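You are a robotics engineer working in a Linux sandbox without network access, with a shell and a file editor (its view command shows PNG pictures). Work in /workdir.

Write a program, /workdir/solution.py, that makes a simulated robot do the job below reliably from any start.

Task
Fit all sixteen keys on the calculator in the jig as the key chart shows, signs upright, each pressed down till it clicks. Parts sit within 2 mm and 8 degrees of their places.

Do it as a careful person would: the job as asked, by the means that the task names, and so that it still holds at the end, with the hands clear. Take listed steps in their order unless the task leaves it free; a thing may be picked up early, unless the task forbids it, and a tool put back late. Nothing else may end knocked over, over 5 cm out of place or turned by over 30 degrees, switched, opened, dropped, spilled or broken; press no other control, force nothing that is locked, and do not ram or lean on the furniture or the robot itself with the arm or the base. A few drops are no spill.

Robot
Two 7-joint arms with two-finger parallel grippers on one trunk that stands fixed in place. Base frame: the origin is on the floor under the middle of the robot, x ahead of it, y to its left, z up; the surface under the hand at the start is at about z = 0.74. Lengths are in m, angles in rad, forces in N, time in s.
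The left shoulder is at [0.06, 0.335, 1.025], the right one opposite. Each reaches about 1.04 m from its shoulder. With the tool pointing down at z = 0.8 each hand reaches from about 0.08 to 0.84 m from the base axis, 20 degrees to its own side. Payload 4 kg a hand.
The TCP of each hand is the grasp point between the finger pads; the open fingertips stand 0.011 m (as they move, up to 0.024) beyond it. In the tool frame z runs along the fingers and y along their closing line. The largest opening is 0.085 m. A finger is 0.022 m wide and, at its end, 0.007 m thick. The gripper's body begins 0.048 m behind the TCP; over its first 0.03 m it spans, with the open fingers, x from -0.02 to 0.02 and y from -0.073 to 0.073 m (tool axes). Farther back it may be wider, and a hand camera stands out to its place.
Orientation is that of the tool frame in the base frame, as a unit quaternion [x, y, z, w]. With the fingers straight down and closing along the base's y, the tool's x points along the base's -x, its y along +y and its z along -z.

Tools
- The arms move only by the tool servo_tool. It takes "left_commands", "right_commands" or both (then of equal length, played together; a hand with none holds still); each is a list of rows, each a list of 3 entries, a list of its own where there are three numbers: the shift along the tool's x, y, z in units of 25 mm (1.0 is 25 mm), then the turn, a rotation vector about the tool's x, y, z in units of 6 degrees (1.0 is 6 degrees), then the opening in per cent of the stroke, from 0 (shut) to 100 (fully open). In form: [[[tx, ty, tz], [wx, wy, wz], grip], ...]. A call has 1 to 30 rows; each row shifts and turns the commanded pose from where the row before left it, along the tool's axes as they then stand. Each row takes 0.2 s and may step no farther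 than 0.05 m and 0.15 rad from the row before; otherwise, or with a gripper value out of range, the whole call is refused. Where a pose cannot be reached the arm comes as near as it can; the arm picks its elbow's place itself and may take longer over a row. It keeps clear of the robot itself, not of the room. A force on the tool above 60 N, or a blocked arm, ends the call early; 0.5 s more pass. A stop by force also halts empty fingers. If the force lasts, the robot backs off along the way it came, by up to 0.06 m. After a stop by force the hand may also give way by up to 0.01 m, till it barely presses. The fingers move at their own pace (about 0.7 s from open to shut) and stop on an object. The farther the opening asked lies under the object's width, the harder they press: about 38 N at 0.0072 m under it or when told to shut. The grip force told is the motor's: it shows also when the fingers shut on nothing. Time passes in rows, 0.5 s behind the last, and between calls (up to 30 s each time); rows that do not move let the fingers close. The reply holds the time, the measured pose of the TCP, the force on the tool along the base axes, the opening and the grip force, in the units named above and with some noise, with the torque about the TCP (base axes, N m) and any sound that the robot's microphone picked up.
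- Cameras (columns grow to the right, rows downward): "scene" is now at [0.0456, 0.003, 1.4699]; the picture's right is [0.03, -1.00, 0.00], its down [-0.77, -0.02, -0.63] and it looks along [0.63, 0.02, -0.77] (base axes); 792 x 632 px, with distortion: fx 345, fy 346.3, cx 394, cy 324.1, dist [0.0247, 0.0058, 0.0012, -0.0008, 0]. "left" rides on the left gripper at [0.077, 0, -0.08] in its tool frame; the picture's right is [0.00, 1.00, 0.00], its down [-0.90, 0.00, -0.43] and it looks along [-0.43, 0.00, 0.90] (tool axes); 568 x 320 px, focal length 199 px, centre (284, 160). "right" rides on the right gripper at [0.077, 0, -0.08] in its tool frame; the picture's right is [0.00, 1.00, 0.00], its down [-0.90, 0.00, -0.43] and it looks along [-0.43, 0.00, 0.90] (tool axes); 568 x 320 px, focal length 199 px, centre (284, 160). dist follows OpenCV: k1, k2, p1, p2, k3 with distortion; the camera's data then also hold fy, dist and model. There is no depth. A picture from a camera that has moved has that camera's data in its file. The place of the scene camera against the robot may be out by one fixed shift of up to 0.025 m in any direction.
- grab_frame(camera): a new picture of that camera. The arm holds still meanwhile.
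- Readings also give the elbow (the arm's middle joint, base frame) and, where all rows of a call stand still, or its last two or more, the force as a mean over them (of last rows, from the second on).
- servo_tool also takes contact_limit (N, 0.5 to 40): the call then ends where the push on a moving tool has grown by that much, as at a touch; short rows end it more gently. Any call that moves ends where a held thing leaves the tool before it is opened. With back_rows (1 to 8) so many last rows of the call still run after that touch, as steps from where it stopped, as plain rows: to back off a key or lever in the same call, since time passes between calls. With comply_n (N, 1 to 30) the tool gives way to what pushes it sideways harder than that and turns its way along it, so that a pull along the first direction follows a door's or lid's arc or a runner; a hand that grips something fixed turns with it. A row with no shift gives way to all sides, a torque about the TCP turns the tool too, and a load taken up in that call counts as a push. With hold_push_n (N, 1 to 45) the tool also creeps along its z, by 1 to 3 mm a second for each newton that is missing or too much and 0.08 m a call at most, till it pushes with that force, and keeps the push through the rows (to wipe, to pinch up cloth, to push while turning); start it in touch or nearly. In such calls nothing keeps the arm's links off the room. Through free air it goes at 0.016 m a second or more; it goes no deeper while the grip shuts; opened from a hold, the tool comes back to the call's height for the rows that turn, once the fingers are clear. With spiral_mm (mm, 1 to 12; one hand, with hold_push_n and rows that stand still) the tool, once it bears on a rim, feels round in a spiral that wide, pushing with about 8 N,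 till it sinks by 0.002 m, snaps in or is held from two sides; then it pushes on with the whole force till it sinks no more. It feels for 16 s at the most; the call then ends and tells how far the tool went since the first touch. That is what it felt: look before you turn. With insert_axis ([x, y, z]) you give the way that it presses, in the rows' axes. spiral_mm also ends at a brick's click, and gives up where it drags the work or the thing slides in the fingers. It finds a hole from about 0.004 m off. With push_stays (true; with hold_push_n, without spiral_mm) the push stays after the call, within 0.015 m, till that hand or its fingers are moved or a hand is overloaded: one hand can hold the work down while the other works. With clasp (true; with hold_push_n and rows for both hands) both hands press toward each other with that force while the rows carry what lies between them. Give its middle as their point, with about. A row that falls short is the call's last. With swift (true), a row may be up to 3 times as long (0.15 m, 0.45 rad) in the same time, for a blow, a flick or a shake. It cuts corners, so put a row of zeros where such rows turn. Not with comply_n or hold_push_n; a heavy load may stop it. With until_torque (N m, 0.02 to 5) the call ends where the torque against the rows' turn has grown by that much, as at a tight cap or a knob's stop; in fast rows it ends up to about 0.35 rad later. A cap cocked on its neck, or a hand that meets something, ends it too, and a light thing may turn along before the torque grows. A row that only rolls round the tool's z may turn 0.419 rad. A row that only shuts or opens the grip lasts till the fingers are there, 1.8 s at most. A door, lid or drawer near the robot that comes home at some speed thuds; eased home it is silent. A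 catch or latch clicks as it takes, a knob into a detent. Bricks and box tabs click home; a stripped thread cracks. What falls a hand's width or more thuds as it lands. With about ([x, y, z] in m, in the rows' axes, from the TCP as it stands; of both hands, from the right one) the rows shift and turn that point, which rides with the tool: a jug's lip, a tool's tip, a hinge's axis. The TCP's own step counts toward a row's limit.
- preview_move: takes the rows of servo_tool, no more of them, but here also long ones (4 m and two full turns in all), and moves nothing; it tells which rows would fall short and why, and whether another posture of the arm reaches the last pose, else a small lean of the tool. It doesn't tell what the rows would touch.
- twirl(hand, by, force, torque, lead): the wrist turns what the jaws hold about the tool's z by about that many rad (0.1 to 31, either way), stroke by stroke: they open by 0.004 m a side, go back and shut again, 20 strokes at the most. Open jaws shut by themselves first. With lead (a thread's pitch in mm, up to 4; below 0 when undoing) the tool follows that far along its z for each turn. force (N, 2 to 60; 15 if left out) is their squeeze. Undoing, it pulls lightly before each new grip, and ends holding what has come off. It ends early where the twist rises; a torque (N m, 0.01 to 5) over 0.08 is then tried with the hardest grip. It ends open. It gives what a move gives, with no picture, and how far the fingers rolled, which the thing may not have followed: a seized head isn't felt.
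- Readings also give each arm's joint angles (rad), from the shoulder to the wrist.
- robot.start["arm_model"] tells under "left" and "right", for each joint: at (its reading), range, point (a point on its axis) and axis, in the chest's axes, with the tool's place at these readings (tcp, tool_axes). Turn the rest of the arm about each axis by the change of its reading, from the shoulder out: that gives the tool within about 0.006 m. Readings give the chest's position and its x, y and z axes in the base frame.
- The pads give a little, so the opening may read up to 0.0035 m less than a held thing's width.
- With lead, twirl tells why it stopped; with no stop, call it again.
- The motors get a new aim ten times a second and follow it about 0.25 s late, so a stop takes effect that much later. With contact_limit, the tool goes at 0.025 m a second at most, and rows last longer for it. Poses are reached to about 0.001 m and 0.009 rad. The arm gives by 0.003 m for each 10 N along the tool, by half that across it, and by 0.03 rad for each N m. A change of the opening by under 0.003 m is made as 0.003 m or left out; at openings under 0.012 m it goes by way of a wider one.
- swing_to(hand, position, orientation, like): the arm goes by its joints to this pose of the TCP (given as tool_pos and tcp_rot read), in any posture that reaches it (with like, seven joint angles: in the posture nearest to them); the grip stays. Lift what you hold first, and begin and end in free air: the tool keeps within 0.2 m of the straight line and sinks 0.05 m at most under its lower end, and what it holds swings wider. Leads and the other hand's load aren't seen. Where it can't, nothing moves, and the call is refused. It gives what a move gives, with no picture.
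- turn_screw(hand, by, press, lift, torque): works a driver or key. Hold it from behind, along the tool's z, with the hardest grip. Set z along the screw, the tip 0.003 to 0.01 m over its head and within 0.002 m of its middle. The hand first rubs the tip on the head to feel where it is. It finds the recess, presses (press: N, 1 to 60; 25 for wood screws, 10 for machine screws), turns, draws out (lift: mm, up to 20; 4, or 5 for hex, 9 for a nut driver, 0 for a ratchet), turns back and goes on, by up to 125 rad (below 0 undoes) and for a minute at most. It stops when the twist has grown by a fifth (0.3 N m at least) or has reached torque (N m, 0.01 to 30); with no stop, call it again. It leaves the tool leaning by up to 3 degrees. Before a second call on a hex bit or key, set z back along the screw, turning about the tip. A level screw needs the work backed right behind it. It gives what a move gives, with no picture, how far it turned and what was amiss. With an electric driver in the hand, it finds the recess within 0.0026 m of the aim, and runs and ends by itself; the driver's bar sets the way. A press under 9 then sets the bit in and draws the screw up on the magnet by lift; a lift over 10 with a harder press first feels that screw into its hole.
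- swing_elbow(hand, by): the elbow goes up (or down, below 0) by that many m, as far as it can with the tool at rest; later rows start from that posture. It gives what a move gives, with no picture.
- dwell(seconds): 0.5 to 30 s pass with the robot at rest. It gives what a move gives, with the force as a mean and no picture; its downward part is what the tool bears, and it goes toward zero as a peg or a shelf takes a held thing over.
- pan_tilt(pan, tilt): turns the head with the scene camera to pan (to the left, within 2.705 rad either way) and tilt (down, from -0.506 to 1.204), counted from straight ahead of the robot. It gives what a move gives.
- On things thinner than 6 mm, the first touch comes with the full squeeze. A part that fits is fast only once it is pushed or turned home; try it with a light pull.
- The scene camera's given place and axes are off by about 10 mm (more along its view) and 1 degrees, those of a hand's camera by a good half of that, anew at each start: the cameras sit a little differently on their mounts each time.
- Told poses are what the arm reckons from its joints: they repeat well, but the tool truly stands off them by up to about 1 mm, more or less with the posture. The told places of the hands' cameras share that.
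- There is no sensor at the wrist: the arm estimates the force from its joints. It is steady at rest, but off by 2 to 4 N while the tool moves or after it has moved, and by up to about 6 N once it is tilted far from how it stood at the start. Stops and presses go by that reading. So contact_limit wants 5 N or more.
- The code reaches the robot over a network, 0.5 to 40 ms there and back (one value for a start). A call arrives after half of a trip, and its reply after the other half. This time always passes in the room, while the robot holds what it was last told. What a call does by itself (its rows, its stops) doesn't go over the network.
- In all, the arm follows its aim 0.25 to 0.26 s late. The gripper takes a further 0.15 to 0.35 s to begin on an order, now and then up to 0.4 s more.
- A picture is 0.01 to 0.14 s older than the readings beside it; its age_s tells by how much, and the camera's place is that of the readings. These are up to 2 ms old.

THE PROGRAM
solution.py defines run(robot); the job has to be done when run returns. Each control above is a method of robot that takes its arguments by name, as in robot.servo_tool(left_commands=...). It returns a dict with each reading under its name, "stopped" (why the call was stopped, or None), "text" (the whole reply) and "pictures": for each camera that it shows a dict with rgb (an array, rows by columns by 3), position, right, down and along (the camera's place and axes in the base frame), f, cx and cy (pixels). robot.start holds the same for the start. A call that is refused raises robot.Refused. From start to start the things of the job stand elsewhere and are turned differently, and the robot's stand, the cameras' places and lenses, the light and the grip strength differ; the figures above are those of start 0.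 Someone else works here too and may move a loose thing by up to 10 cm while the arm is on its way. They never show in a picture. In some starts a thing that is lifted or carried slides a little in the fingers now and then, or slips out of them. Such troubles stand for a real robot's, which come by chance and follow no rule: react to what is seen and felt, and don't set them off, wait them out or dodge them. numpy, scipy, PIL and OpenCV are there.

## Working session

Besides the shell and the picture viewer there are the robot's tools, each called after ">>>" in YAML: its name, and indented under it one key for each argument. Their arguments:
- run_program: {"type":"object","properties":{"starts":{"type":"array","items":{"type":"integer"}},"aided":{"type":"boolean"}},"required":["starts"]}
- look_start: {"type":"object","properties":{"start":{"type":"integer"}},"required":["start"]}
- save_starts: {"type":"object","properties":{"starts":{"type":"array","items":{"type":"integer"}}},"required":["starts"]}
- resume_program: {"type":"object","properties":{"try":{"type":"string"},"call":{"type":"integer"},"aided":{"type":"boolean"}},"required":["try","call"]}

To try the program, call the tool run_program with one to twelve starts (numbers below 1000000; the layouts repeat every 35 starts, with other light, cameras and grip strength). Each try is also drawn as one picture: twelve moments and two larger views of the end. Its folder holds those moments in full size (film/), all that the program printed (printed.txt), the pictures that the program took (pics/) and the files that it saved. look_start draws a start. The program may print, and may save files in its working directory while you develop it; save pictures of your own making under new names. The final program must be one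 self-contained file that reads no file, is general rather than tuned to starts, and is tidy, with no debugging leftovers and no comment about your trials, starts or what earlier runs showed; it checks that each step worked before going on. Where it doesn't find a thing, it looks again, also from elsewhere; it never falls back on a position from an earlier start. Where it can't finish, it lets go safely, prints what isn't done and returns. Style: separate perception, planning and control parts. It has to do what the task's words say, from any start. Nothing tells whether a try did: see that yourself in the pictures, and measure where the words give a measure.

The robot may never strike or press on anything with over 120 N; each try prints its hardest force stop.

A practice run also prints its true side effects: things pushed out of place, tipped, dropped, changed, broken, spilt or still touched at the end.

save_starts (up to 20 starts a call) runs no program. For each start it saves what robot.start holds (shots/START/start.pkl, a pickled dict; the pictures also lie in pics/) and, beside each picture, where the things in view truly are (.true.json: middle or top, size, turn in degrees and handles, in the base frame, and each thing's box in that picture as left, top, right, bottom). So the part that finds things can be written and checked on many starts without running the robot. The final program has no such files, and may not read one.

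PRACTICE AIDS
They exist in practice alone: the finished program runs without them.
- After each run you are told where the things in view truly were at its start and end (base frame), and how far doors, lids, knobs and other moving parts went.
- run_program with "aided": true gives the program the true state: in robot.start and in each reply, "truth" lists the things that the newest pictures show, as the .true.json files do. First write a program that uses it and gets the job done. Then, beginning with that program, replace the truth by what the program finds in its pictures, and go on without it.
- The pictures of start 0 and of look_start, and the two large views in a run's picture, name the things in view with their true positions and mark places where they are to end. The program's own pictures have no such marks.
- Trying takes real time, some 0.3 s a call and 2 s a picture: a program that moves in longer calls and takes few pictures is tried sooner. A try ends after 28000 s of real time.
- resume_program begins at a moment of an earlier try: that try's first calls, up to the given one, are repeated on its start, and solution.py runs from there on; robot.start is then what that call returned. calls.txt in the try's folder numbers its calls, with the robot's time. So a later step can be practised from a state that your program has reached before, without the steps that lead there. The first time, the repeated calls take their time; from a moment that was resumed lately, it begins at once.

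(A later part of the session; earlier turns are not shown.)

```bash
cd /workdir && sed -n 1,420p solution.py
```

```text
"""Fit the sixteen keys on the calculator in the jig, as the key chart shows.

The program has four parts: geometry (frames and the sizes of things),
perception (what the hand cameras show), planning (reach, clearance, grasps)
and control (moves of the arms and the steps of the job).
Lengths are in m and angles in rad unless a name says otherwise.
"""
import copy
import functools
import itertools
from dataclasses import dataclass, field

import cv2
import numpy as np
from numpy.lib.stride_tricks import sliding_window_view
from scipy.optimize import least_squares
from scipy.spatial.transform import Rotation


# =============================================================================
# Geometry
# =============================================================================

MM = 0.001
UP = np.array([0.0, 0.0, 1.0])
HANDS = ("left", "right")


def turn(axis, angle):
    """Rotation matrix about a unit axis."""
    return Rotation.from_rotvec(np.asarray(axis, float) * angle).as_matrix()


def unit(vector):
    return vector / max(np.linalg.norm(vector), 1e-12)


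def wrap(angle):
    return (angle + np.pi) % (2 * np.pi) - np.pi


class Pose:
    """A rigid frame: axes (columns of rot) and origin (pos)."""

    def __init__(self, rot=None, pos=(0, 0, 0)):
        self.rot = np.eye(3) if rot is None else np.asarray(rot, float)
        self.pos = np.asarray(pos, float)

    @classmethod
    def flat(cls, x, y, z, yaw):
        return cls(turn(UP, yaw), (x, y, z))

    @classmethod
    def nudge(cls, six):
        """The small motion made of a shift and a rotation vector."""
        return cls(Rotation.from_rotvec(six[3:6]).as_matrix(), six[:3])

    def __matmul__(self, other):
        return Pose(self.rot @ other.rot, self.rot @ other.pos + self.pos)

    def __call__(self, points):
        return np.asarray(points, float) @ self.rot.T + self.pos

    def inverse(self):
        return Pose(self.rot.T, -self.rot.T @ self.pos)

    def shifted(self, shift):
        return Pose(self.rot, self.pos + shift)

    def raised(self, height):
        return self.shifted(UP * height)

    @property
    def yaw(self):
        return np.arctan2(self.rot[1, 0], self.rot[0, 0])

    @property
    def tilt(self):
        return np.arccos(np.clip(self.rot[2, 2], -1, 1))

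    def angle_to(self, other):
        return np.arccos(np.clip((np.trace(self.rot.T @ other.rot) - 1) / 2, -1, 1))


def box(x0, x1, y0, y1, z0, z1):
    """An upright box, given in mm, as its low and high corner in m."""
    return np.array([[x0, y0, z0], [x1, y1, z1]], float) * MM


def corners(extent):
    return np.array(list(itertools.product(*extent.T)))


def surface(extent, spacing):
    """Points on the faces of a box, its edges and corners among them."""
    ticks = [np.linspace(low, high, int(np.ceil((high - low) / spacing)) + 1) for low, high in extent.T]
    points = np.stack(np.meshgrid(*ticks, indexing="ij"), axis=-1).reshape(-1, 3)
    return points[(np.isclose(points, extent[0]) | np.isclose(points, extent[1])).any(axis=1)]


def ray_span(extent, origins, directions):
    """After how many times their directions lines from origins enter a box, and leave it."""
    rates = 1 / np.where(abs(directions) < 1e-12, 1e-12, directions)
    enter, leave = -np.inf, np.inf
    for axis in range(3):
        low, high = ((end - origins[..., axis]) * rates[..., axis] for end in extent[:, axis])
        enter, leave = np.maximum(enter, np.minimum(low, high)), np.minimum(leave, np.maximum(low, high))
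    return enter, leave


def ray_hits(extent, origins, directions):
    """Whether the segments from origins along directions pass through a box."""
    enter, leave = ray_span(extent, origins, directions)
    return (enter < leave) & (leave > 0) & (enter < 1)


def grown(extent, margin):
    return extent + np.array([[-margin], [margin]])


class Solid:
    """A box in a frame of its own; a grey one has no strong colour anywhere."""

    def __init__(self, pose, extent, grey=False):
        self.pose, self.extent, self.grey = pose, extent, grey
        self.local = pose.inverse()
        self.corners = pose(corners(extent))

    def distance(self, points):
        """From the box's surface, below 0 inside it."""
        local = self.local(points)
        over = np.maximum(self.extent[0] - local, local - self.extent[1])
        return np.linalg.norm(np.maximum(over, 0), axis=-1) + np.minimum(over.max(axis=-1), 0)

    def crosses(self, starts, ends, margin=0.0):
        starts = self.local(starts)
        return ray_hits(grown(self.extent, margin), starts, self.local(ends) - starts)

    def top(self, points):
        """The height at which a plumb line through each point meets the box, else 0."""
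        enter, leave = ray_span(self.extent, self.local(points * (1, 1, 0) + 2 * UP), -self.pose.rot[2])
        return np.where(enter < leave, 2 - enter, 0.0)


FINGERS_DOWN = np.diag([-1.0, 1.0, -1.0])


def tool_rot(yaw, lean=(0.0, 0.0, 0.0)):
    """Fingers down, turned by yaw, then leant by a level rotation vector."""
    return Rotation.from_rotvec(lean).as_matrix() @ turn(UP, yaw) @ FINGERS_DOWN


def yaw_and_lean(rot):
    """The inverse of tool_rot."""
    axis = np.cross(UP, -rot[:, 2])
    lean = unit(axis) * np.arctan2(np.linalg.norm(axis), -rot[2, 2])
    level = Rotation.from_rotvec(-lean).as_matrix() @ rot @ FINGERS_DOWN
    return np.arctan2(level[1, 0], level[0, 0]), lean


# The hand, in the tool frame.
STROKE = 0.085
CAMERA_MOUNT = Pose(turn((0, 1, 0), -np.radians(25.47)) @ turn(UP, np.pi / 2), (0.077, 0, -0.08))


def fingertip(gap):
    """How far the fingertips stand beyond the TCP at this opening."""
    return np.sqrt(0.057 ** 2 - (gap / 2 - 0.006) ** 2) - 0.0327


FINGERTIPS = np.array([(x * MM, y * MM, fingertip(0)) for x in (-11, 11) for y in (-7, 7)])  # of the shut hand


def finger_boxes(gap, side):
    """A finger's pad, its back, its joint and its links at this opening."""
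    half, tip = gap / 2 / MM, fingertip(gap) / MM
    parts = [(11, 0, 7.2, -38, 0), (11, 7, 12.5, -45, -11), (19, -2, 16, -50, -36), (19, -2, 34, -75, -43)]
    return [box(-x, x, *sorted((side * (half + y0), side * (half + y1))), tip + z0, tip + z1)
            for x, y0, y1, z0, z1 in parts]


# A key, in its own frame: origin at the middle of the sign's face, x to the
# sign's right, y to the sign's top, z out of the face.
CAP = box(-11, 11, -8.5, 8.5, -10, 0)
STEM = box(-4, 4, -2.5, 2.5, -20, -10)
CORE = box(-4, 4, -2.5, 2.5, -20, 0)  # from the stem's end through to the face
KEY_MIDDLE = np.array([0, 0, -7 * MM])
KEY_CORNERS = np.vstack([corners(CAP), corners(STEM)])
KEY_HEIGHT, STEM_LENGTH = 20 * MM, 10 * MM
STEM_TIP = -UP * KEY_HEIGHT

# The calculator in its jig: origin on the bench under the middle of the
# sockets, x to the right along the rows, y towards the display.
BENCH_HEIGHT_GUESS = 0.74
DECK_HEIGHT = 26 * MM
DECK_SIZE = np.array([122.6, 98.4]) * MM
SOCKET_RIM = np.array([9.8, 6.4]) * MM
CELLS = list(itertools.product(range(4), range(4)))
JIG_PLATE = box(-87.5, 87.5, -66, 114, 0, 6)
CASE = box(-61.5, 61.5, -50, 98, 0, 26)
DISPLAY_POSE = Pose(turn((1, 0, 0), np.radians(15.8)), (0, 48.5 * MM, DECK_HEIGHT))
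DISPLAY = box(-61.5, 61.5, 0, 51, -14, 0)
JIG_BLOCKS = [box(*sorted((side * x0, side * 75)), y0, y1, 0, 18) for side in (1, -1)
              for x0, y0, y1 in ((35, -63.5, -51), (62.5, -63.5, -23), (35, 99, 111.5), (62.5, 71, 111.5))]
TRAY = box(-50, 50, -90, 90, 0, 15)

# The key chart: origin at the middle of its sixteen cells, x to the right, y up the card.
CHART_PITCH = np.array([54.3, 52.5]) * MM
CHART_CARD = box(-292, 132, -135, 200, -12, 0)
CHART_SLOPE = np.radians(59)
CHART_SCALE = 2.78


def socket(cell):
    """The mouth of the socket in this row (0 at the display) and column (0 at the left)."""
    row, column = cell
    return np.array([(column - 1.5) * 27 * MM, (1.5 - row) * 22 * MM, DECK_HEIGHT])


def seat(cell):
    """The pose of a key that is pressed home there."""
    return Pose(pos=socket(cell) + UP * (KEY_HEIGHT - STEM_LENGTH))


def key_solids(pose):
    return [Solid(pose, CAP), Solid(pose, STEM)]


# =============================================================================
# Perception: pictures
# =============================================================================

EDGE_STEP = 1.6  # the change of tone across a plain edge


def sample(image, pixels):
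    """Interpolated values of an image at (..., 2) pixel positions."""
    flat = np.asarray(pixels, np.float32).reshape(-1, 2)
    padded = np.zeros(((len(flat) // 512 + 1) * 512, 2), np.float32)
    padded[:len(flat)] = flat
    values = cv2.remap(image, padded.reshape(-1, 512, 2), None, cv2.INTER_LINEAR, borderMode=cv2.BORDER_REPLICATE)
    channels = image.shape[2:]
    return values.reshape((-1,) + channels)[:len(flat)].reshape(pixels.shape[:-1] + channels).astype(np.float32)


class Camera:
    """A hand's camera; its mount is corrected once it has seen the calculator."""

    def __init__(self, hand):
        self.hand = hand
        self.mount = CAMERA_MOUNT


class View:
    """One picture, with the pose of the tool that took it."""

    def __init__(self, camera, picture, tool, gap):
        self.camera, self.tool, self.gap = camera, tool, gap
        self.rgb = np.ascontiguousarray(picture["rgb"], np.uint8)
        self.tone = np.sqrt(self.rgb + np.float32(10))
        self.focal = picture["f"]
        self.centre = np.array([picture["cx"], picture["cy"]]) - 0.5
        self.cache = {}

    def shifted(self, shift):
        view = copy.copy(self)
        view.tool, view.cache = self.tool.shifted(shift), {}
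        return view

    @property
    def grey(self):
        return self.rgb.mean(axis=2, dtype=np.float32)

    @property
    def eye(self):
        return self.cached("eye", lambda: self.tool @ self.camera.mount)

    def project(self, points, eye=None):
        local = (eye or self.eye).inverse()(points)
        return local[..., :2] / np.maximum(local[..., 2:], 1e-3) * self.focal + self.centre

    def rays(self, pixels):
        flat = (np.asarray(pixels, float) - self.centre) / self.focal
        return np.concatenate([flat, np.ones_like(flat[..., :1])], axis=-1) @ self.eye.rot.T

    def on_plane(self, pixels, frame):
        """Where the rays through these pixels meet the plane z = 0 of a frame, in that frame."""
        rays, origin = self.rays(pixels) @ frame.rot, frame.inverse()(self.eye.pos)
        return origin - rays * origin[2] / np.minimum(rays[..., 2:], -1e-3)

    def on_level(self, pixels, height):
        return self.on_plane(pixels, Pose(pos=UP * height)) + UP * height

    def pixel_size(self, point):
        return self.eye.inverse()(point)[..., 2] / self.focal

    def outline(self, points, mask, value=1):
        """Draw the convex hull of points in space into a mask."""
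        if self.eye.inverse()(points)[:, 2].min() > 0.004:
            hull = cv2.convexHull(np.round(self.project(points) * 8).astype(np.int32))
            cv2.fillConvexPoly(mask, hull, value, shift=3)

    def cached(self, name, make):
        mount, value = self.cache.get(name, (None, None))
        if mount is not self.camera.mount:
            value = make()
            self.cache[name] = (self.camera.mount, value)
        return value

    @property
    def clear(self):
        """1 where the picture shows the room, 0 on the hand's own fingers and at its rim."""
        def make():
            mask = np.zeros(self.rgb.shape[:2], np.uint8)
            for side in (1, -1):
                parts = [corners(extent) for extent in finger_boxes(self.gap, side)]
                parts[-1] = np.vstack([parts[-1], corners(box(-20, 20, 0, 75 * side, -70, -48))])
                for part in parts:
                    self.outline(self.tool(part), mask)
            mask[[0, -1], :] = mask[:, [0, -1]] = 1
            return 1 - cv2.dilate(mask, np.ones((3, 3), np.uint8))
        return self.cached("clear", make)

    def shows(self, points):
        return (sample(self.clear, self.project(points)) > 0.9) & (self.pixel_size(points) > 0)

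    @property
    def bench(self):
        """From 0 to 1: how much each pixel has the colour of the blue-green mat on the bench."""
        def make():
            red, green, blue = np.moveaxis(cv2.GaussianBlur(np.float32(self.rgb), (0, 0), 0.5), 2, 0) + 4
            red, blue = red / green, blue / green
            likely = (red < 0.62) & (blue > 0.5) & (blue < 1.15) & (self.clear > 0)
            if likely.sum() < 500:
                return np.zeros_like(green)
            usual_red, usual_green, usual_blue = (np.median(channel[likely]) for channel in (red, green, blue))
            return (np.clip((usual_red + 0.36 - red) / 0.18, 0, 1) * np.clip((2.1 - green / usual_green) / 0.4, 0, 1)
                    * np.clip((0.30 - abs(blue - usual_blue)) / 0.15, 0, 1) * self.clear).astype(np.float32)
        return self.cached("bench", make)

    @property
    def colourful(self):
        """From 0 to 1: how much more colour each pixel has than a grey thing shows in any light."""
        def make():
            colours = cv2.GaussianBlur(np.float32(self.rgb), (0, 0), 0.5) + 4
            return np.clip((np.ptp(colours, axis=2) / colours.max(axis=2) - 0.38) / 0.12, 0, 1)
        return self.cached("colourful", make)


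def in_sight(view, points, solids):
    """Which points neither the hand nor one of these boxes hides."""
    seen = view.shows(points)
    for solid in solids:
        seen &= ~solid.crosses(points, view.eye.pos, -1.0 * MM)
    return seen


def plane_grid(size, step):
    """Points on the plane z = 0 about its origin, laid out as a picture with y upward."""
    columns, rows = (np.arange(round(length / step)) - (round(length / step) - 1) / 2 for length in size)
    x, y = np.meshgrid(columns * step, -rows * step)
    return np.stack([x, y, np.zeros_like(x)], axis=-1)


@dataclass
class Edges:
    """Points on the edges of a thing, each with the edge's direction and a direction across it."""
    points: np.ndarray
    along: np.ndarray
    outward: np.ndarray

    @classmethod
    def rectangle(cls, middle, size, spacing, margin=0.6 * MM):
        """The rim of a level rectangle."""
        parts = []
        for axis, sign in itertools.product((0, 1), (1, -1)):
            along, outward = np.eye(3)[1 - axis], np.eye(3)[axis] * sign
            half = size[1 - axis] / 2 - margin
            steps = np.linspace(-half, half, max(2, round(2 * half / spacing) + 1))[:, None]
            parts.append(cls(middle + outward * size[axis] / 2 + steps * along,
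                             np.tile(along, (len(steps), 1)), np.tile(outward, (len(steps), 1))))
        return cls.join(parts)

    @classmethod
    def of_box(cls, extent, spacing):
        """The twelve edges of a box."""
        parts = []
        for axis, ends in itertools.product(range(3), itertools.product((0, 1), repeat=2)):
            others = [k for k in range(3) if k != axis]
            count = max(1, round((extent[1, axis] - extent[0, axis]) / spacing))
            points, along, outward = np.zeros((3, count, 3))
            points[:, axis] = np.interp((np.arange(count) + 0.5) / count, (0, 1), extent[:, axis])
            points[:, others], along[:, axis], outward[:, others] = extent[ends, others], 1, 2 * np.array(ends) - 1
            parts.append(cls(points, along, outward))
        return cls.join(parts)

    @classmethod
    def join(cls, parts):
        return cls(*(np.vstack([getattr(part, name) for part in parts]) for name in ("points", "along", "outward")))

    def __getitem__(self, chosen):
        return Edges(self.points[chosen], self.along[chosen], self.outward[chosen])

    def in_view(self, view, pose):
        """Pixel positions and outward unit normals."""
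        pixels = view.project(pose(self.points))
        along = view.project(pose(self.points + self.along * MM)) - pixels
        outward = view.project(pose(self.points + self.outward * MM)) - pixels
        normals = along[:, ::-1] * (1, -1) / (np.linalg.norm(along, axis=1, keepdims=True) + 1e-9)
        return pixels, normals * np.where((normals * outward).sum(axis=1) < 0, -1, 1)[:, None]


def find_edges(image, pixels, normals, reach, polarity=0):
    """Seek the steepest step within reach along each normal: its pixel position and its slope.

    With polarity 1 the image has to get brighter along the normal, with -1 darker.
    """
    offsets = np.arange(-reach - 0.75, reach + 0.76, 0.5)
    across = normals[:, ::-1] * (1, -1)
    line = pixels[:, None] + offsets[None, :, None] * normals[:, None]
```

```bash
cd /workdir && cp solution.py final_v1.py && cp -r parts parts_v14 && md5sum solution.py && sed -n 420,900p solution.py
```

```text
14ed7d594c733e5644010bb6b900cb74  solution.py
    line = pixels[:, None] + offsets[None, :, None] * normals[:, None]
    profile = sum(sample(image, line + side * across[:, None]) for side in (-0.7, 0, 0.7)) / 3
    slope = profile[:, 2:] - profile[:, :-2]
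    slope = np.linalg.norm(slope, axis=2) if slope.ndim == 3 else polarity * slope if polarity else abs(slope)
    offsets = offsets[1:-1]
    near = np.exp(-0.5 * (offsets / (1.2 * reach)) ** 2)
    peaks = (slope[:, 1:-1] >= slope[:, :-2]) & (slope[:, 1:-1] >= slope[:, 2:])
    best = np.argmax(slope[:, 1:-1] * near[1:-1] * peaks, axis=1) + 1
    rows = np.arange(len(pixels))
    before, top, after = (slope[rows, best + k] for k in (-1, 0, 1))
    shift = offsets[best] + 0.5 * np.clip(0.5 * (after - before) / np.maximum(2 * top - before - after, 1e-6), -1, 1)
    return pixels + shift[:, None] * normals, np.maximum(top, 0) * peaks[rows, best - 1]


def align(pose, measure, spread, reaches, pivot=None):
    """Move a pose till its edges lie on those measured in pictures.

    measure(pose, reach) lists (view, points on the thing, pixels, normals).
    The motion is sought in the frame pivot, and spread says how far each of
    its three shifts and three turns is likely to go.
    """
    pivot = pivot or Pose(pos=pose.pos)
    inside, spread, motion = pivot.inverse() @ pose, np.asarray(spread, float), np.zeros(6)

    def moved(motion):
        return pivot @ Pose.nudge(motion) @ inside
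    for reach in reaches:
        measured = [entry for entry in measure(moved(motion), reach) if len(entry[1])]
        if not measured:
            break

        def misses(motion):
            place = moved(motion)
            return np.concatenate([((view.project(place(points)) - pixels) * normals).sum(axis=1)
                                   for view, points, pixels, normals in measured])
        errors = misses(motion)
        slopes = np.column_stack([(misses(motion + 1e-6 * axis) - errors) / 1e-6 for axis in np.eye(6)]) * spread
        step = np.zeros(6)
        for _ in range(4):
            weights = 1 / (1 + ((errors + slopes @ step) / (0.3 * reach)) ** 2)
            weighted = slopes.T * weights
            step = -np.linalg.solve(weighted @ slopes + np.eye(6), weighted @ errors + motion / spread)
        motion = motion + step * spread
    return moved(motion)


def colour_edges(view, edges, pose, reach):
    """An entry for align: those of these edges at which the picture shows a step in colour."""
    if len(edges.points) == 0:
        return view, edges.points, None, None
    pixels, normals = edges.in_view(view, pose)
    found, slope = find_edges(view.tone, pixels, normals, reach)
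    sharp = slope > 0.25 * EDGE_STEP
    return view, edges.points[sharp], found[sharp], normals[sharp]


# =============================================================================
# Perception: the calculator
# =============================================================================

def match_grid(spots, grid, stretch, twist):
    """Find a grid of four rows of four among spots on a plane.

    The spots may be out of scale by the share stretch and turned by twist.
    Gives the numbers of the grid's points that were found and of their spots, or None.
    """
    spots, grid = (points[:, 0] + 1j * points[:, 1] for points in (spots, grid))
    pitch = min(abs(grid[1] - grid[0]), abs(grid[4] - grid[0]))
    best, best_score = None, 0
    for a, b in itertools.permutations(range(len(spots)), 2):
        scale = (spots[b] - spots[a]) / (grid[3] - grid[0])
        if abs(abs(scale) - 1) > stretch or abs(np.angle(scale)) > twist:
            continue
        for first in grid[::4]:
            misses = abs(((grid - first) * scale + spots[a])[:, None] - spots) / pitch
            hit = misses.min(axis=1) < 0.25
            score = (0.5 - misses.min(axis=1)[hit]).sum()
            if hit.sum() >= 13 and score > best_score:
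                best, best_score = (np.flatnonzero(hit), misses.argmin(axis=1)[hit]), score
    return best


def dark_spots(view, height):
    """Middles of the socket-sized dark spots, as points on a level plane."""
    grey = view.grey
    light = cv2.morphologyEx(grey, cv2.MORPH_CLOSE, np.ones((19, 19), np.uint8))
    dark = ((grey < 0.68 * light) & (light > 45)).astype(np.uint8)
    _, _, stats, middles = cv2.connectedComponentsWithStats(dark)
    points = view.on_level(middles[1:], height)
    area = stats[1:, cv2.CC_STAT_AREA] * view.pixel_size(points) ** 2
    return points[(area > 12 * MM ** 2) & (area < 140 * MM ** 2) & view.shows(points)]


@dataclass
class Sighting:
    """The calculator as one picture shows it: its frame, and sockets with their pixels."""
    view: View
    frame: Pose
    sockets: np.ndarray
    pixels: np.ndarray


def find_calculator(view, bench):
    """Find the calculator by its grid of empty sockets; None if the picture does not show it."""
    spots = dark_spots(view, bench + DECK_HEIGHT)
    grid = np.array([socket(cell) for cell in CELLS])
    match = match_grid(spots, grid, 0.16, np.pi)
    if match is None:
        return None
    spots = spots[match[1]]

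    def sighting(sockets):
        model, seen = (points[:, 0] + 1j * points[:, 1] for points in (sockets, spots))
        yaw = np.angle(np.vdot(model - model.mean(), seen - seen.mean()))
        origin = seen.mean() - model.mean() * np.exp(1j * yaw)
        return Sighting(view, Pose.flat(origin.real, origin.imag, bench, yaw), sockets, view.project(spots))

    def bench_under_display(option):
        patch = plane_grid((0.1, 0.02), 0.005) + (0, 0.09, DECK_HEIGHT)
        return sample(view.bench, view.project(option.frame(patch))).mean()
    return min(sighting(grid[match[0]]), sighting(grid[15 - match[0]]), key=bench_under_display)


def socket_rims(view, frame, cells, reach):
    """The rims of these empty sockets as measured: points on the calculator, pixels and normals."""
    rims = Edges.join([Edges.rectangle(socket(cell), SOCKET_RIM, 2 * MM, 1.6 * MM) for cell in cells])
    rims = rims[view.shows(frame(rims.points + rims.outward * 2 * MM))]
    if len(rims.points) == 0:
        return rims.points, np.zeros((0, 2)), np.zeros((0, 2))
    pixels, normals = rims.in_view(view, frame)
    grey = view.grey
    found, slope = find_edges(grey, pixels, normals, reach, polarity=1)
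    sharp = slope > 0.1 * sample(grey, found + 2 * normals)
    return rims.points[sharp], found[sharp], normals[sharp]


def calibrate(camera, views, bench):
    """Correct the camera's mount from views of the empty sockets; the calculator's frame, or None."""
    sightings = [sighting for sighting in (find_calculator(view, bench) for view in views) if sighting]
    if len(sightings) < 4:
        return None
    first = sightings[0].frame
    spread = np.array([6 * MM] * 3 + [0.012] * 3)

    def unpack(x):
        return CAMERA_MOUNT @ Pose.nudge(x), Pose.flat(*(first.pos + (x[6], x[7], 0)), first.yaw + x[8])

    def solve(x, measured):
        def misfit(x):
            mount, frame = unpack(x)
            errors = [((view.project(frame(points), view.tool @ mount) - pixels) * normals).sum(axis=1)
                      for view, points, pixels, normals in measured]
            return np.concatenate(errors + [x[:6] / spread])
        return least_squares(misfit, x, loss="soft_l1", f_scale=0.7, x_scale=0.01)

    def middles(seen):
        facing = np.sign(np.cos(seen.frame.yaw - first.yaw))
        return (seen.view, np.repeat(seen.sockets * (facing, facing, 1), 2, 0), np.repeat(seen.pixels, 2, 0),
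                np.tile(np.eye(2), (len(seen.pixels), 1)))
    fit = solve(np.zeros(9), [middles(seen) for seen in sightings])
    for reach in (2.5, 1.5):
        camera.mount, frame = unpack(fit.x)
        fit = solve(fit.x, [(seen.view, *socket_rims(seen.view, frame, CELLS, reach)) for seen in sightings])
    camera.mount, frame = unpack(fit.x)
    return frame if np.median(abs(fit.fun)) < 0.8 else None


def sight_calculator(view, scene):
    """The calculator's frame as this picture shows it, from its empty sockets and fitted keys."""
    empty = [cell for cell in CELLS if cell not in scene.fitted]
    caps = [Solid(scene.frame @ seat(cell), CAP) for cell in scene.fitted]
    faces = [Edges.rectangle(seat(cell).pos, np.ptp(CAP, axis=0), 4 * MM, 2 * MM) for cell in scene.fitted]
    outlines = Edges.join([Edges.rectangle(UP * DECK_HEIGHT - (0, 0.6 * MM, 0), DECK_SIZE, 4 * MM)] + faces)

    def measure(frame, reach):
        points, pixels, normals = socket_rims(view, frame, empty, reach)
        free = in_sight(view, frame(points), caps)
        return [(view, points[free], pixels[free], normals[free]),
                colour_edges(view, outlines[in_sight(view, frame(outlines.points), caps)], frame, reach)]
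    return align(scene.frame, measure, [2 * MM, 2 * MM, 0.05 * MM, 1e-5, 1e-5, 0.005], (3, 2, 1.5),
                 scene.frame.raised(DECK_HEIGHT))


# =============================================================================
# Perception: what stands on the bench
# =============================================================================

MAP_STEP = 0.0025
MAP_CORNER, MAP_SHAPE = np.array([0.1, -0.7]), (380, 560)
KEY_LEVELS = np.array([5, 10, 15, 20]) * MM
UPRIGHT_TILT = np.radians(7)
NEAR_SIDE = 0.42  # the bench begins nearer than this, and tall things stand well behind it
HIGH_LEVELS = np.array([26, 33, 42, 54, 70, 90, 120, 160, 220, 300]) * MM


def disc(diameter):
    cells = int(diameter / MAP_STEP) // 2 * 2 + 1
    return cv2.getStructuringElement(cv2.MORPH_ELLIPSE, (cells, cells))


def widened(mask, margin):
    return cv2.dilate(mask.astype(np.uint8), disc(2 * margin)) > 0


def without_slivers(mask, width):
    return cv2.morphologyEx(mask.astype(np.uint8), cv2.MORPH_OPEN, disc(width)) > 0


@dataclass(eq=False)
class Key:
    """A loose key. Once its sign is read, cell is its place and the pose's y points to the sign's top."""
    pose: Pose
    cell: tuple = None
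    views: list = field(default_factory=list)

    @property
    def middle(self):
        return self.pose(KEY_MIDDLE)

    @property
    def upright(self):
        return self.pose.tilt < UPRIGHT_TILT


class Scene:
    """The jig, the trays, the chart and the keys as boxes, and all else as a map of heights."""

    def __init__(self, frame):
        self.frame, self.bench = frame, frame.pos[2]
        self.trays, self.charts, self.loose, self.fitted = [], [], [], {}
        self.signs = None
        cells = np.stack(np.indices(MAP_SHAPE), axis=-1) * MAP_STEP + MAP_CORNER
        self.floor = np.concatenate([cells, np.full(MAP_SHAPE + (1,), self.bench)], axis=-1)
        self.clutter = np.zeros(MAP_SHAPE)

    @property
    def missing(self):
        return len(CELLS) - len(self.fitted) - len(self.loose)

    def may_hide_key(self, spot):
        """Whether a key is still missing, and none of those that were found lies at this spot."""
        return self.missing > 0 and all(np.linalg.norm((spot - key.middle)[:2]) > 0.014 for key in self.loose)

    @property
    def fixtures(self):
        jig = [Solid(self.frame, extent, grey=True) for extent in (JIG_PLATE, CASE, *JIG_BLOCKS)]
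        fitted = [Solid(pose, CAP) for pose in self.fitted.values()]
        return jig + [Solid(self.frame @ DISPLAY_POSE, DISPLAY, grey=True)] + self.trays + self.charts + fitted

    def solids(self, near, reach, without=None):
        """The boxes within reach of a point, leaving out one key."""
        keys = [solid for key in self.loose if key is not without for solid in key_solids(key.pose)]
        return [solid for solid in self.fixtures + keys if solid.distance(near) < reach]

    def support(self, points):
        """The height of the bench or the fixture under each point."""
        middle = points.reshape(-1, 3).mean(axis=0)
        reach = np.linalg.norm(points - middle, axis=-1).max() + 0.06
        tops = [solid.top(points) for solid in self.fixtures if solid.distance(middle) < reach]
        return np.max([np.full(points.shape[:-1], self.bench)] + tops, axis=0)

    def on_tray(self, point):
        return any(tray.top(point) > 0 for tray in self.trays)

    def clutter_top(self, points):
        cells = np.clip(np.round((points[..., :2] - MAP_CORNER) / MAP_STEP).astype(int), 0, np.array(MAP_SHAPE) - 1)
        return self.bench + self.clutter[cells[..., 0], cells[..., 1]]

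    def footprint(self, solids, margin):
        mask = np.zeros(MAP_SHAPE, np.uint8)
        for solid in solids:
            cells = (solid.corners[:, :2] - MAP_CORNER) / MAP_STEP
            cv2.fillConvexPoly(mask, cv2.convexHull(np.round(cells[:, ::-1] * 8).astype(np.int32)), 1, shift=3)
        return widened(mask, margin)

    def carve(self, views, level, where):
        """Those cells of a level of the map through which no picture shows the bench."""
        filled = where.copy()
        for view in views:
            points = self.floor[filled] + UP * level
            if len(points):
                bench = cv2.erode(view.bench, np.ones((2, 2), np.uint8))
                depth = view.pixel_size(points) * view.focal
                filled[filled] = (sample(bench, view.project(points) + 0.5) < 0.6) | (depth < 0.03) | (depth > 0.45)
        return filled

    def survey(self, views):
        """Map the bench from these pictures; the middles of the small things that no box accounts for."""
        slices = [self.carve(views, level, np.ones(MAP_SHAPE, bool)) for level in KEY_LEVELS]
        self.trays = []
        self.trays = find_trays(slices[2] & ~self.footprint(self.fixtures, 5 * MM), views, self)
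        unknown = np.any(slices, axis=0) & ~self.footprint(self.fixtures, 3 * MM)
        unknown[:20] = unknown[-20:] = unknown[:, :20] = unknown[:, -20:] = True
        bulky = without_slivers(unknown, 0.04)
        small = unknown & ~widened(bulky, 5 * MM)
        before_bench = (np.cumsum(~unknown, axis=0) == 0) & (self.floor[..., 0] < NEAR_SIDE)
        self.clutter, filled = np.zeros(MAP_SHAPE), unknown & ~before_bench & widened(bulky, 7.5 * MM)
        for level in HIGH_LEVELS:
            self.clutter[filled] = level
            filled = self.carve(views, level, filled & ((level < 0.15) | (self.floor[..., 0] > NEAR_SIDE + 0.1)))
            if level > 0.06:
                filled = without_slivers(filled, 0.025)
        return self.spots(small)

    def spots(self, mask):
        """The middles of a mask's blobs, the thickest first; a long blob gives several."""
        thickness = cv2.GaussianBlur(mask.astype(np.float32), (0, 0), 5 * MM / MAP_STEP) * mask
        found = []
        while thickness.max() > 0.2 and len(found) < 40:
            cell = np.unravel_index(thickness.argmax(), MAP_SHAPE)
            found.append(self.floor[cell] + UP * 0.012)
            cv2.circle(thickness, (int(cell[1]), int(cell[0])), round(0.021 / MAP_STEP), 0, -1)
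        return found


def find_trays(filled, views, scene):
    """The grey and black key trays among the filled cells at the height of their tops."""
    size, rim = np.ptp(TRAY, axis=0), Edges.rectangle(TRAY[1] * UP, np.ptp(TRAY, axis=0), 8 * MM, 4 * MM)
    bulky = without_slivers(filled, 0.045).astype(np.uint8)
    trays = []
    for contour in cv2.findContours(bulky, cv2.RETR_LIST, cv2.CHAIN_APPROX_SIMPLE)[0]:
        outline = cv2.boxPoints(cv2.minAreaRect(contour))[:, ::-1] * MAP_STEP + MAP_CORNER
        short, long = sorted((outline[1] - outline[0], outline[2] - outline[1]), key=np.linalg.norm)
        if abs(np.linalg.norm([short, long], axis=1) - size[:2]).max() > 0.025:
            continue
        pose = Pose.flat(*outline.mean(axis=0), scene.bench, np.arctan2(long[1], long[0]) - np.pi / 2)
        top = pose(plane_grid(size[:2] * 0.8, 0.01).reshape(-1, 3) + TRAY[1] * UP)
        near = [view for view in views if view.shows(top).mean() > 0.5 and view.pixel_size(pose.pos) < 2 * MM]
        colours = [np.median(sample(view.rgb, view.project(top[view.shows(top)])), axis=0) for view in near]
        if not near or np.median(np.ptp(colours, axis=1) / np.max(colours, axis=1)) > 0.2:
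            continue

        def measure(place, reach):
            return [colour_edges(view, rim[view.shows(place(rim.points))], place, reach) for view in near]
        trays.append(Solid(align(pose, measure, [0.01, 0.01, 1e-5, 1e-5, 1e-5, 0.1], (5, 3, 2)), TRAY, grey=True))
    return trays


# =============================================================================
# Perception: the key chart and the signs on the keys
# =============================================================================

CHART_GRID = np.array([((column - 1.5) * CHART_PITCH[0], (1.5 - row) * CHART_PITCH[1], 0) for row, column in CELLS])
SIGN_STEP, SIGN_SHIFT = 0.4 * MM, 2
SIGN_WINDOW = plane_grid((17.6 * MM, 14.4 * MM), SIGN_STEP)


def chart_pose(x, y, z, yaw, slope):
    return Pose(turn(UP, yaw) @ turn((1, 0, 0), slope), (x, y, z))


def find_chart_cells(view, guess):
    """The pixels of the chart's sixteen cells, which are brighter than the lines between them; or None."""
    brightest = cv2.GaussianBlur(np.float32(view.rgb.max(axis=2)), (0, 0), 0.5)
    usual = 0.75 * CHART_PITCH.prod() / view.pixel_size(guess.pos) ** 2
    blobs = []
    for level in range(60, 250, 10):
        outlines, nesting = cv2.findContours(np.uint8(brightest > level), cv2.RETR_CCOMP, cv2.CHAIN_APPROX_NONE)
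        for k, outline in enumerate(outlines):
            moments = cv2.moments(outline)
            if (nesting[0, k, 3] < 0 and 0.3 * usual < moments["m00"] < 2.5 * usual
                    and moments["m00"] > 0.93 * cv2.contourArea(cv2.convexHull(outline))):
                blobs.append(np.array([moments["m10"], moments["m01"]]) / moments["m00"])
    middles, blobs = [], np.array(blobs)
    while len(blobs):
        same = np.linalg.norm(blobs - blobs[0], axis=1) < 4
        middles.append(np.median(blobs[same], axis=0))
        blobs = blobs[~same]
    if len(middles) < 16:
        return None
    match = match_grid(view.on_plane(np.array(middles), guess), CHART_GRID, 0.4, 0.5)
    if match is None:
        return None
    warp, _ = cv2.findHomography(CHART_GRID[match[0], :2], np.array(middles)[match[1]], cv2.LMEDS)
    cells = cv2.perspectiveTransform(CHART_GRID[None, :, :2], warp)[0]
    found = np.linalg.norm(cells[:, None] - np.array(middles), axis=2).min(axis=1) < 2
    return cells if found.sum() >= 14 and sample(view.clear, cells).min() > 0.9 else None


def locate_chart(sightings, guess):
    """The chart's card, from its cells in pictures taken at different places."""
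    def misfit(x):
        points = chart_pose(*x[:5])(CHART_GRID * x[5])
        return np.concatenate([(view.project(points) - cells).ravel() for view, cells in sightings])
    x = least_squares(misfit, [*guess.pos, guess.yaw, CHART_SLOPE, 1.0]).x
    return Solid(chart_pose(*x[:5]), CHART_CARD * x[5])


@dataclass
class Reading:
    """A key's sign: its cell, whether it points against the pose's y, its leads and its likeness in each picture."""
    cell: tuple
    reversed: bool
    lead: float  # over the next best sign
    turn_lead: float  # over the same sign upside down
    likeness: np.ndarray


class Signs:
    """The sixteen signs as the chart shows them, to the scale of a key."""

    def __init__(self, sightings):
        rows, columns = SIGN_WINDOW.shape[:2]
        window = plane_grid(((columns + 2 * SIGN_SHIFT) * SIGN_STEP, (rows + 2 * SIGN_SHIFT) * SIGN_STEP), SIGN_STEP)
        window = np.clip(window[..., :2] * CHART_SCALE, -0.385 * CHART_PITCH - (MM, 0), 0.385 * CHART_PITCH + (MM, 0))
        points = CHART_GRID[:, None, None, :2] + window
        pictures = []
        for view, cells in sightings:
            warp, _ = cv2.findHomography(CHART_GRID[:, :2], cells)
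            pixels = cv2.perspectiveTransform(points.reshape(1, -1, 2), warp).reshape(points.shape)
            pictures.append(sample(view.rgb, pixels).min(axis=-1))
        self.pictures = np.mean(pictures, axis=0)

    def likeness(self, view, pose, solids):
        """How well each sign matches the face, both ways round, and how many pixels tell so."""
        points = pose(SIGN_WINDOW)
        seen = in_sight(view, points, solids)
        if seen.mean() < 0.8 or (view.eye.pos - pose.pos) @ pose.rot[:, 2] < 0.02:
            return np.zeros((16, 2)), 0.0
        pixels = view.project(points)
        stretch = np.column_stack([pixels[0, 1] - pixels[0, 0], pixels[1, 0] - pixels[0, 0]])
        offsets = np.stack(np.meshgrid(np.arange(-6, 7), np.arange(-6, 7)), axis=-1)
        blur = np.exp(-0.5 * (np.linalg.norm(offsets @ stretch.T, axis=-1) / 0.6) ** 2).astype(np.float32)
        signs = np.array([[cv2.filter2D(np.rot90(sign, k).copy(), -1, blur / blur.sum()) for k in (0, 2)]
                          for sign in self.pictures])
        signs = sliding_window_view(signs, seen.shape, axis=(2, 3))[..., seen].reshape(16, 2, -1, seen.sum())
        x, y = (SIGN_WINDOW[seen][:, :2] / 0.01).T
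        shading = np.linalg.qr(np.column_stack([x ** 0, x, y]))[0]

        def pattern(values):
            values = values - values @ shading @ shading.T
            return values / np.sqrt((values ** 2).sum(axis=-1, keepdims=True) + 2.0 ** 2 * seen.sum())
        face = pattern(sample(view.rgb, pixels[seen]).min(axis=-1))
        return (pattern(signs) @ face).max(axis=2), abs(np.linalg.det(stretch)) * seen.sum()

    def read(self, views, pose, solids):
        """What these pictures show on the face of an upright key."""
        odds, likenesses = np.zeros((16, 2)), []
        for view in views:
            face = align_key([view], pose, solids, [MM, MM, 1e-5, 1e-5, 1e-5, 0.02], (2, 1.5))
            likeness, pixels = self.likeness(view, face, solids)
            odds -= pixels / 16 * np.log(1.03 - np.maximum(likeness, 0) ** 2)
            likenesses.append(likeness)
        first, second = np.argsort(-odds.max(axis=1))[:2]
        way = odds[first].argmax()
        return Reading(CELLS[first], bool(way), odds[first].max() - odds[second].max(), np.ptp(odds[first]),
                       np.array(likenesses)[:, first, way])

    def locate(self, view, pose, cell):
        """How far a known sign lies from its place on a face, in the key's frame, and how well it matches there."""
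        def detail(picture):
            picture = np.log(np.float32(picture) + 10)
            return cv2.GaussianBlur(picture, (0, 0), 0.8) - cv2.GaussianBlur(picture, (0, 0), 4)
        sign = detail(self.pictures[CELLS.index(cell)])[4:-4, 4:-4]
        size = (np.array(sign.shape[::-1]) + 30) * SIGN_STEP
        face = detail(sample(view.rgb, view.project(pose(plane_grid(size, SIGN_STEP)))).min(axis=-1))
        scores = cv2.matchTemplate(face, sign, cv2.TM_CCOEFF_NORMED)
        scores = cv2.resize(scores, None, fx=3, fy=3, interpolation=cv2.INTER_CUBIC)
        row, column = np.array(np.unravel_index(scores.argmax(), scores.shape)) - len(scores) // 2
        return np.array([column, -row, 0]) * SIGN_STEP / 3, scores.max()

    def needs_turn(self, cell):
        """Whether this sign looks different upside down."""
        sign = self.pictures[CELLS.index(cell)]
        upside_down = np.rot90(sign, 2)[SIGN_SHIFT:-SIGN_SHIFT, SIGN_SHIFT:-SIGN_SHIFT].copy()
        return cv2.matchTemplate(sign, upside_down, cv2.TM_CCOEFF_NORMED).max() < 0.945


# =============================================================================
# Perception: where a key lies
# =============================================================================

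KEY_EDGES = Edges.join([Edges.of_box(CAP, 2 * MM), Edges.of_box(STEM, 2 * MM)])
UPRIGHT_TURNS = np.array([turn(UP, yaw) for yaw in np.radians(np.arange(0, 180, 10))])
ALL_TURNS = np.array([upright @ turn(axis, tilt) for upright in UPRIGHT_TURNS for axis in np.eye(3)[:2]
                      for tilt in np.radians(np.arange(-170, 181, 10))])
PATCH_STEP, KEY_SPAN, PATCH_SPAN, EDGE_BINS = 1.5 * MM, 12, 17, 8
FAINT_EDGE = 0.35  # an edge that is less sharp than this speaks against a key
AREA_WEIGHT = 0.12  # the evidence of a cell within a key's outline, against that of a point on its edges
SURE_KEY, PLAIN_KEY, LIKELY_KEY, DOUBTFUL_KEY = 0.48, 0.42, 0.3, 0.22  # shares of the evidence that a key can give
PLAIN_SIGN, FAINT_SIGN = 0.88, 0.7  # likenesses of a face to a sign
```

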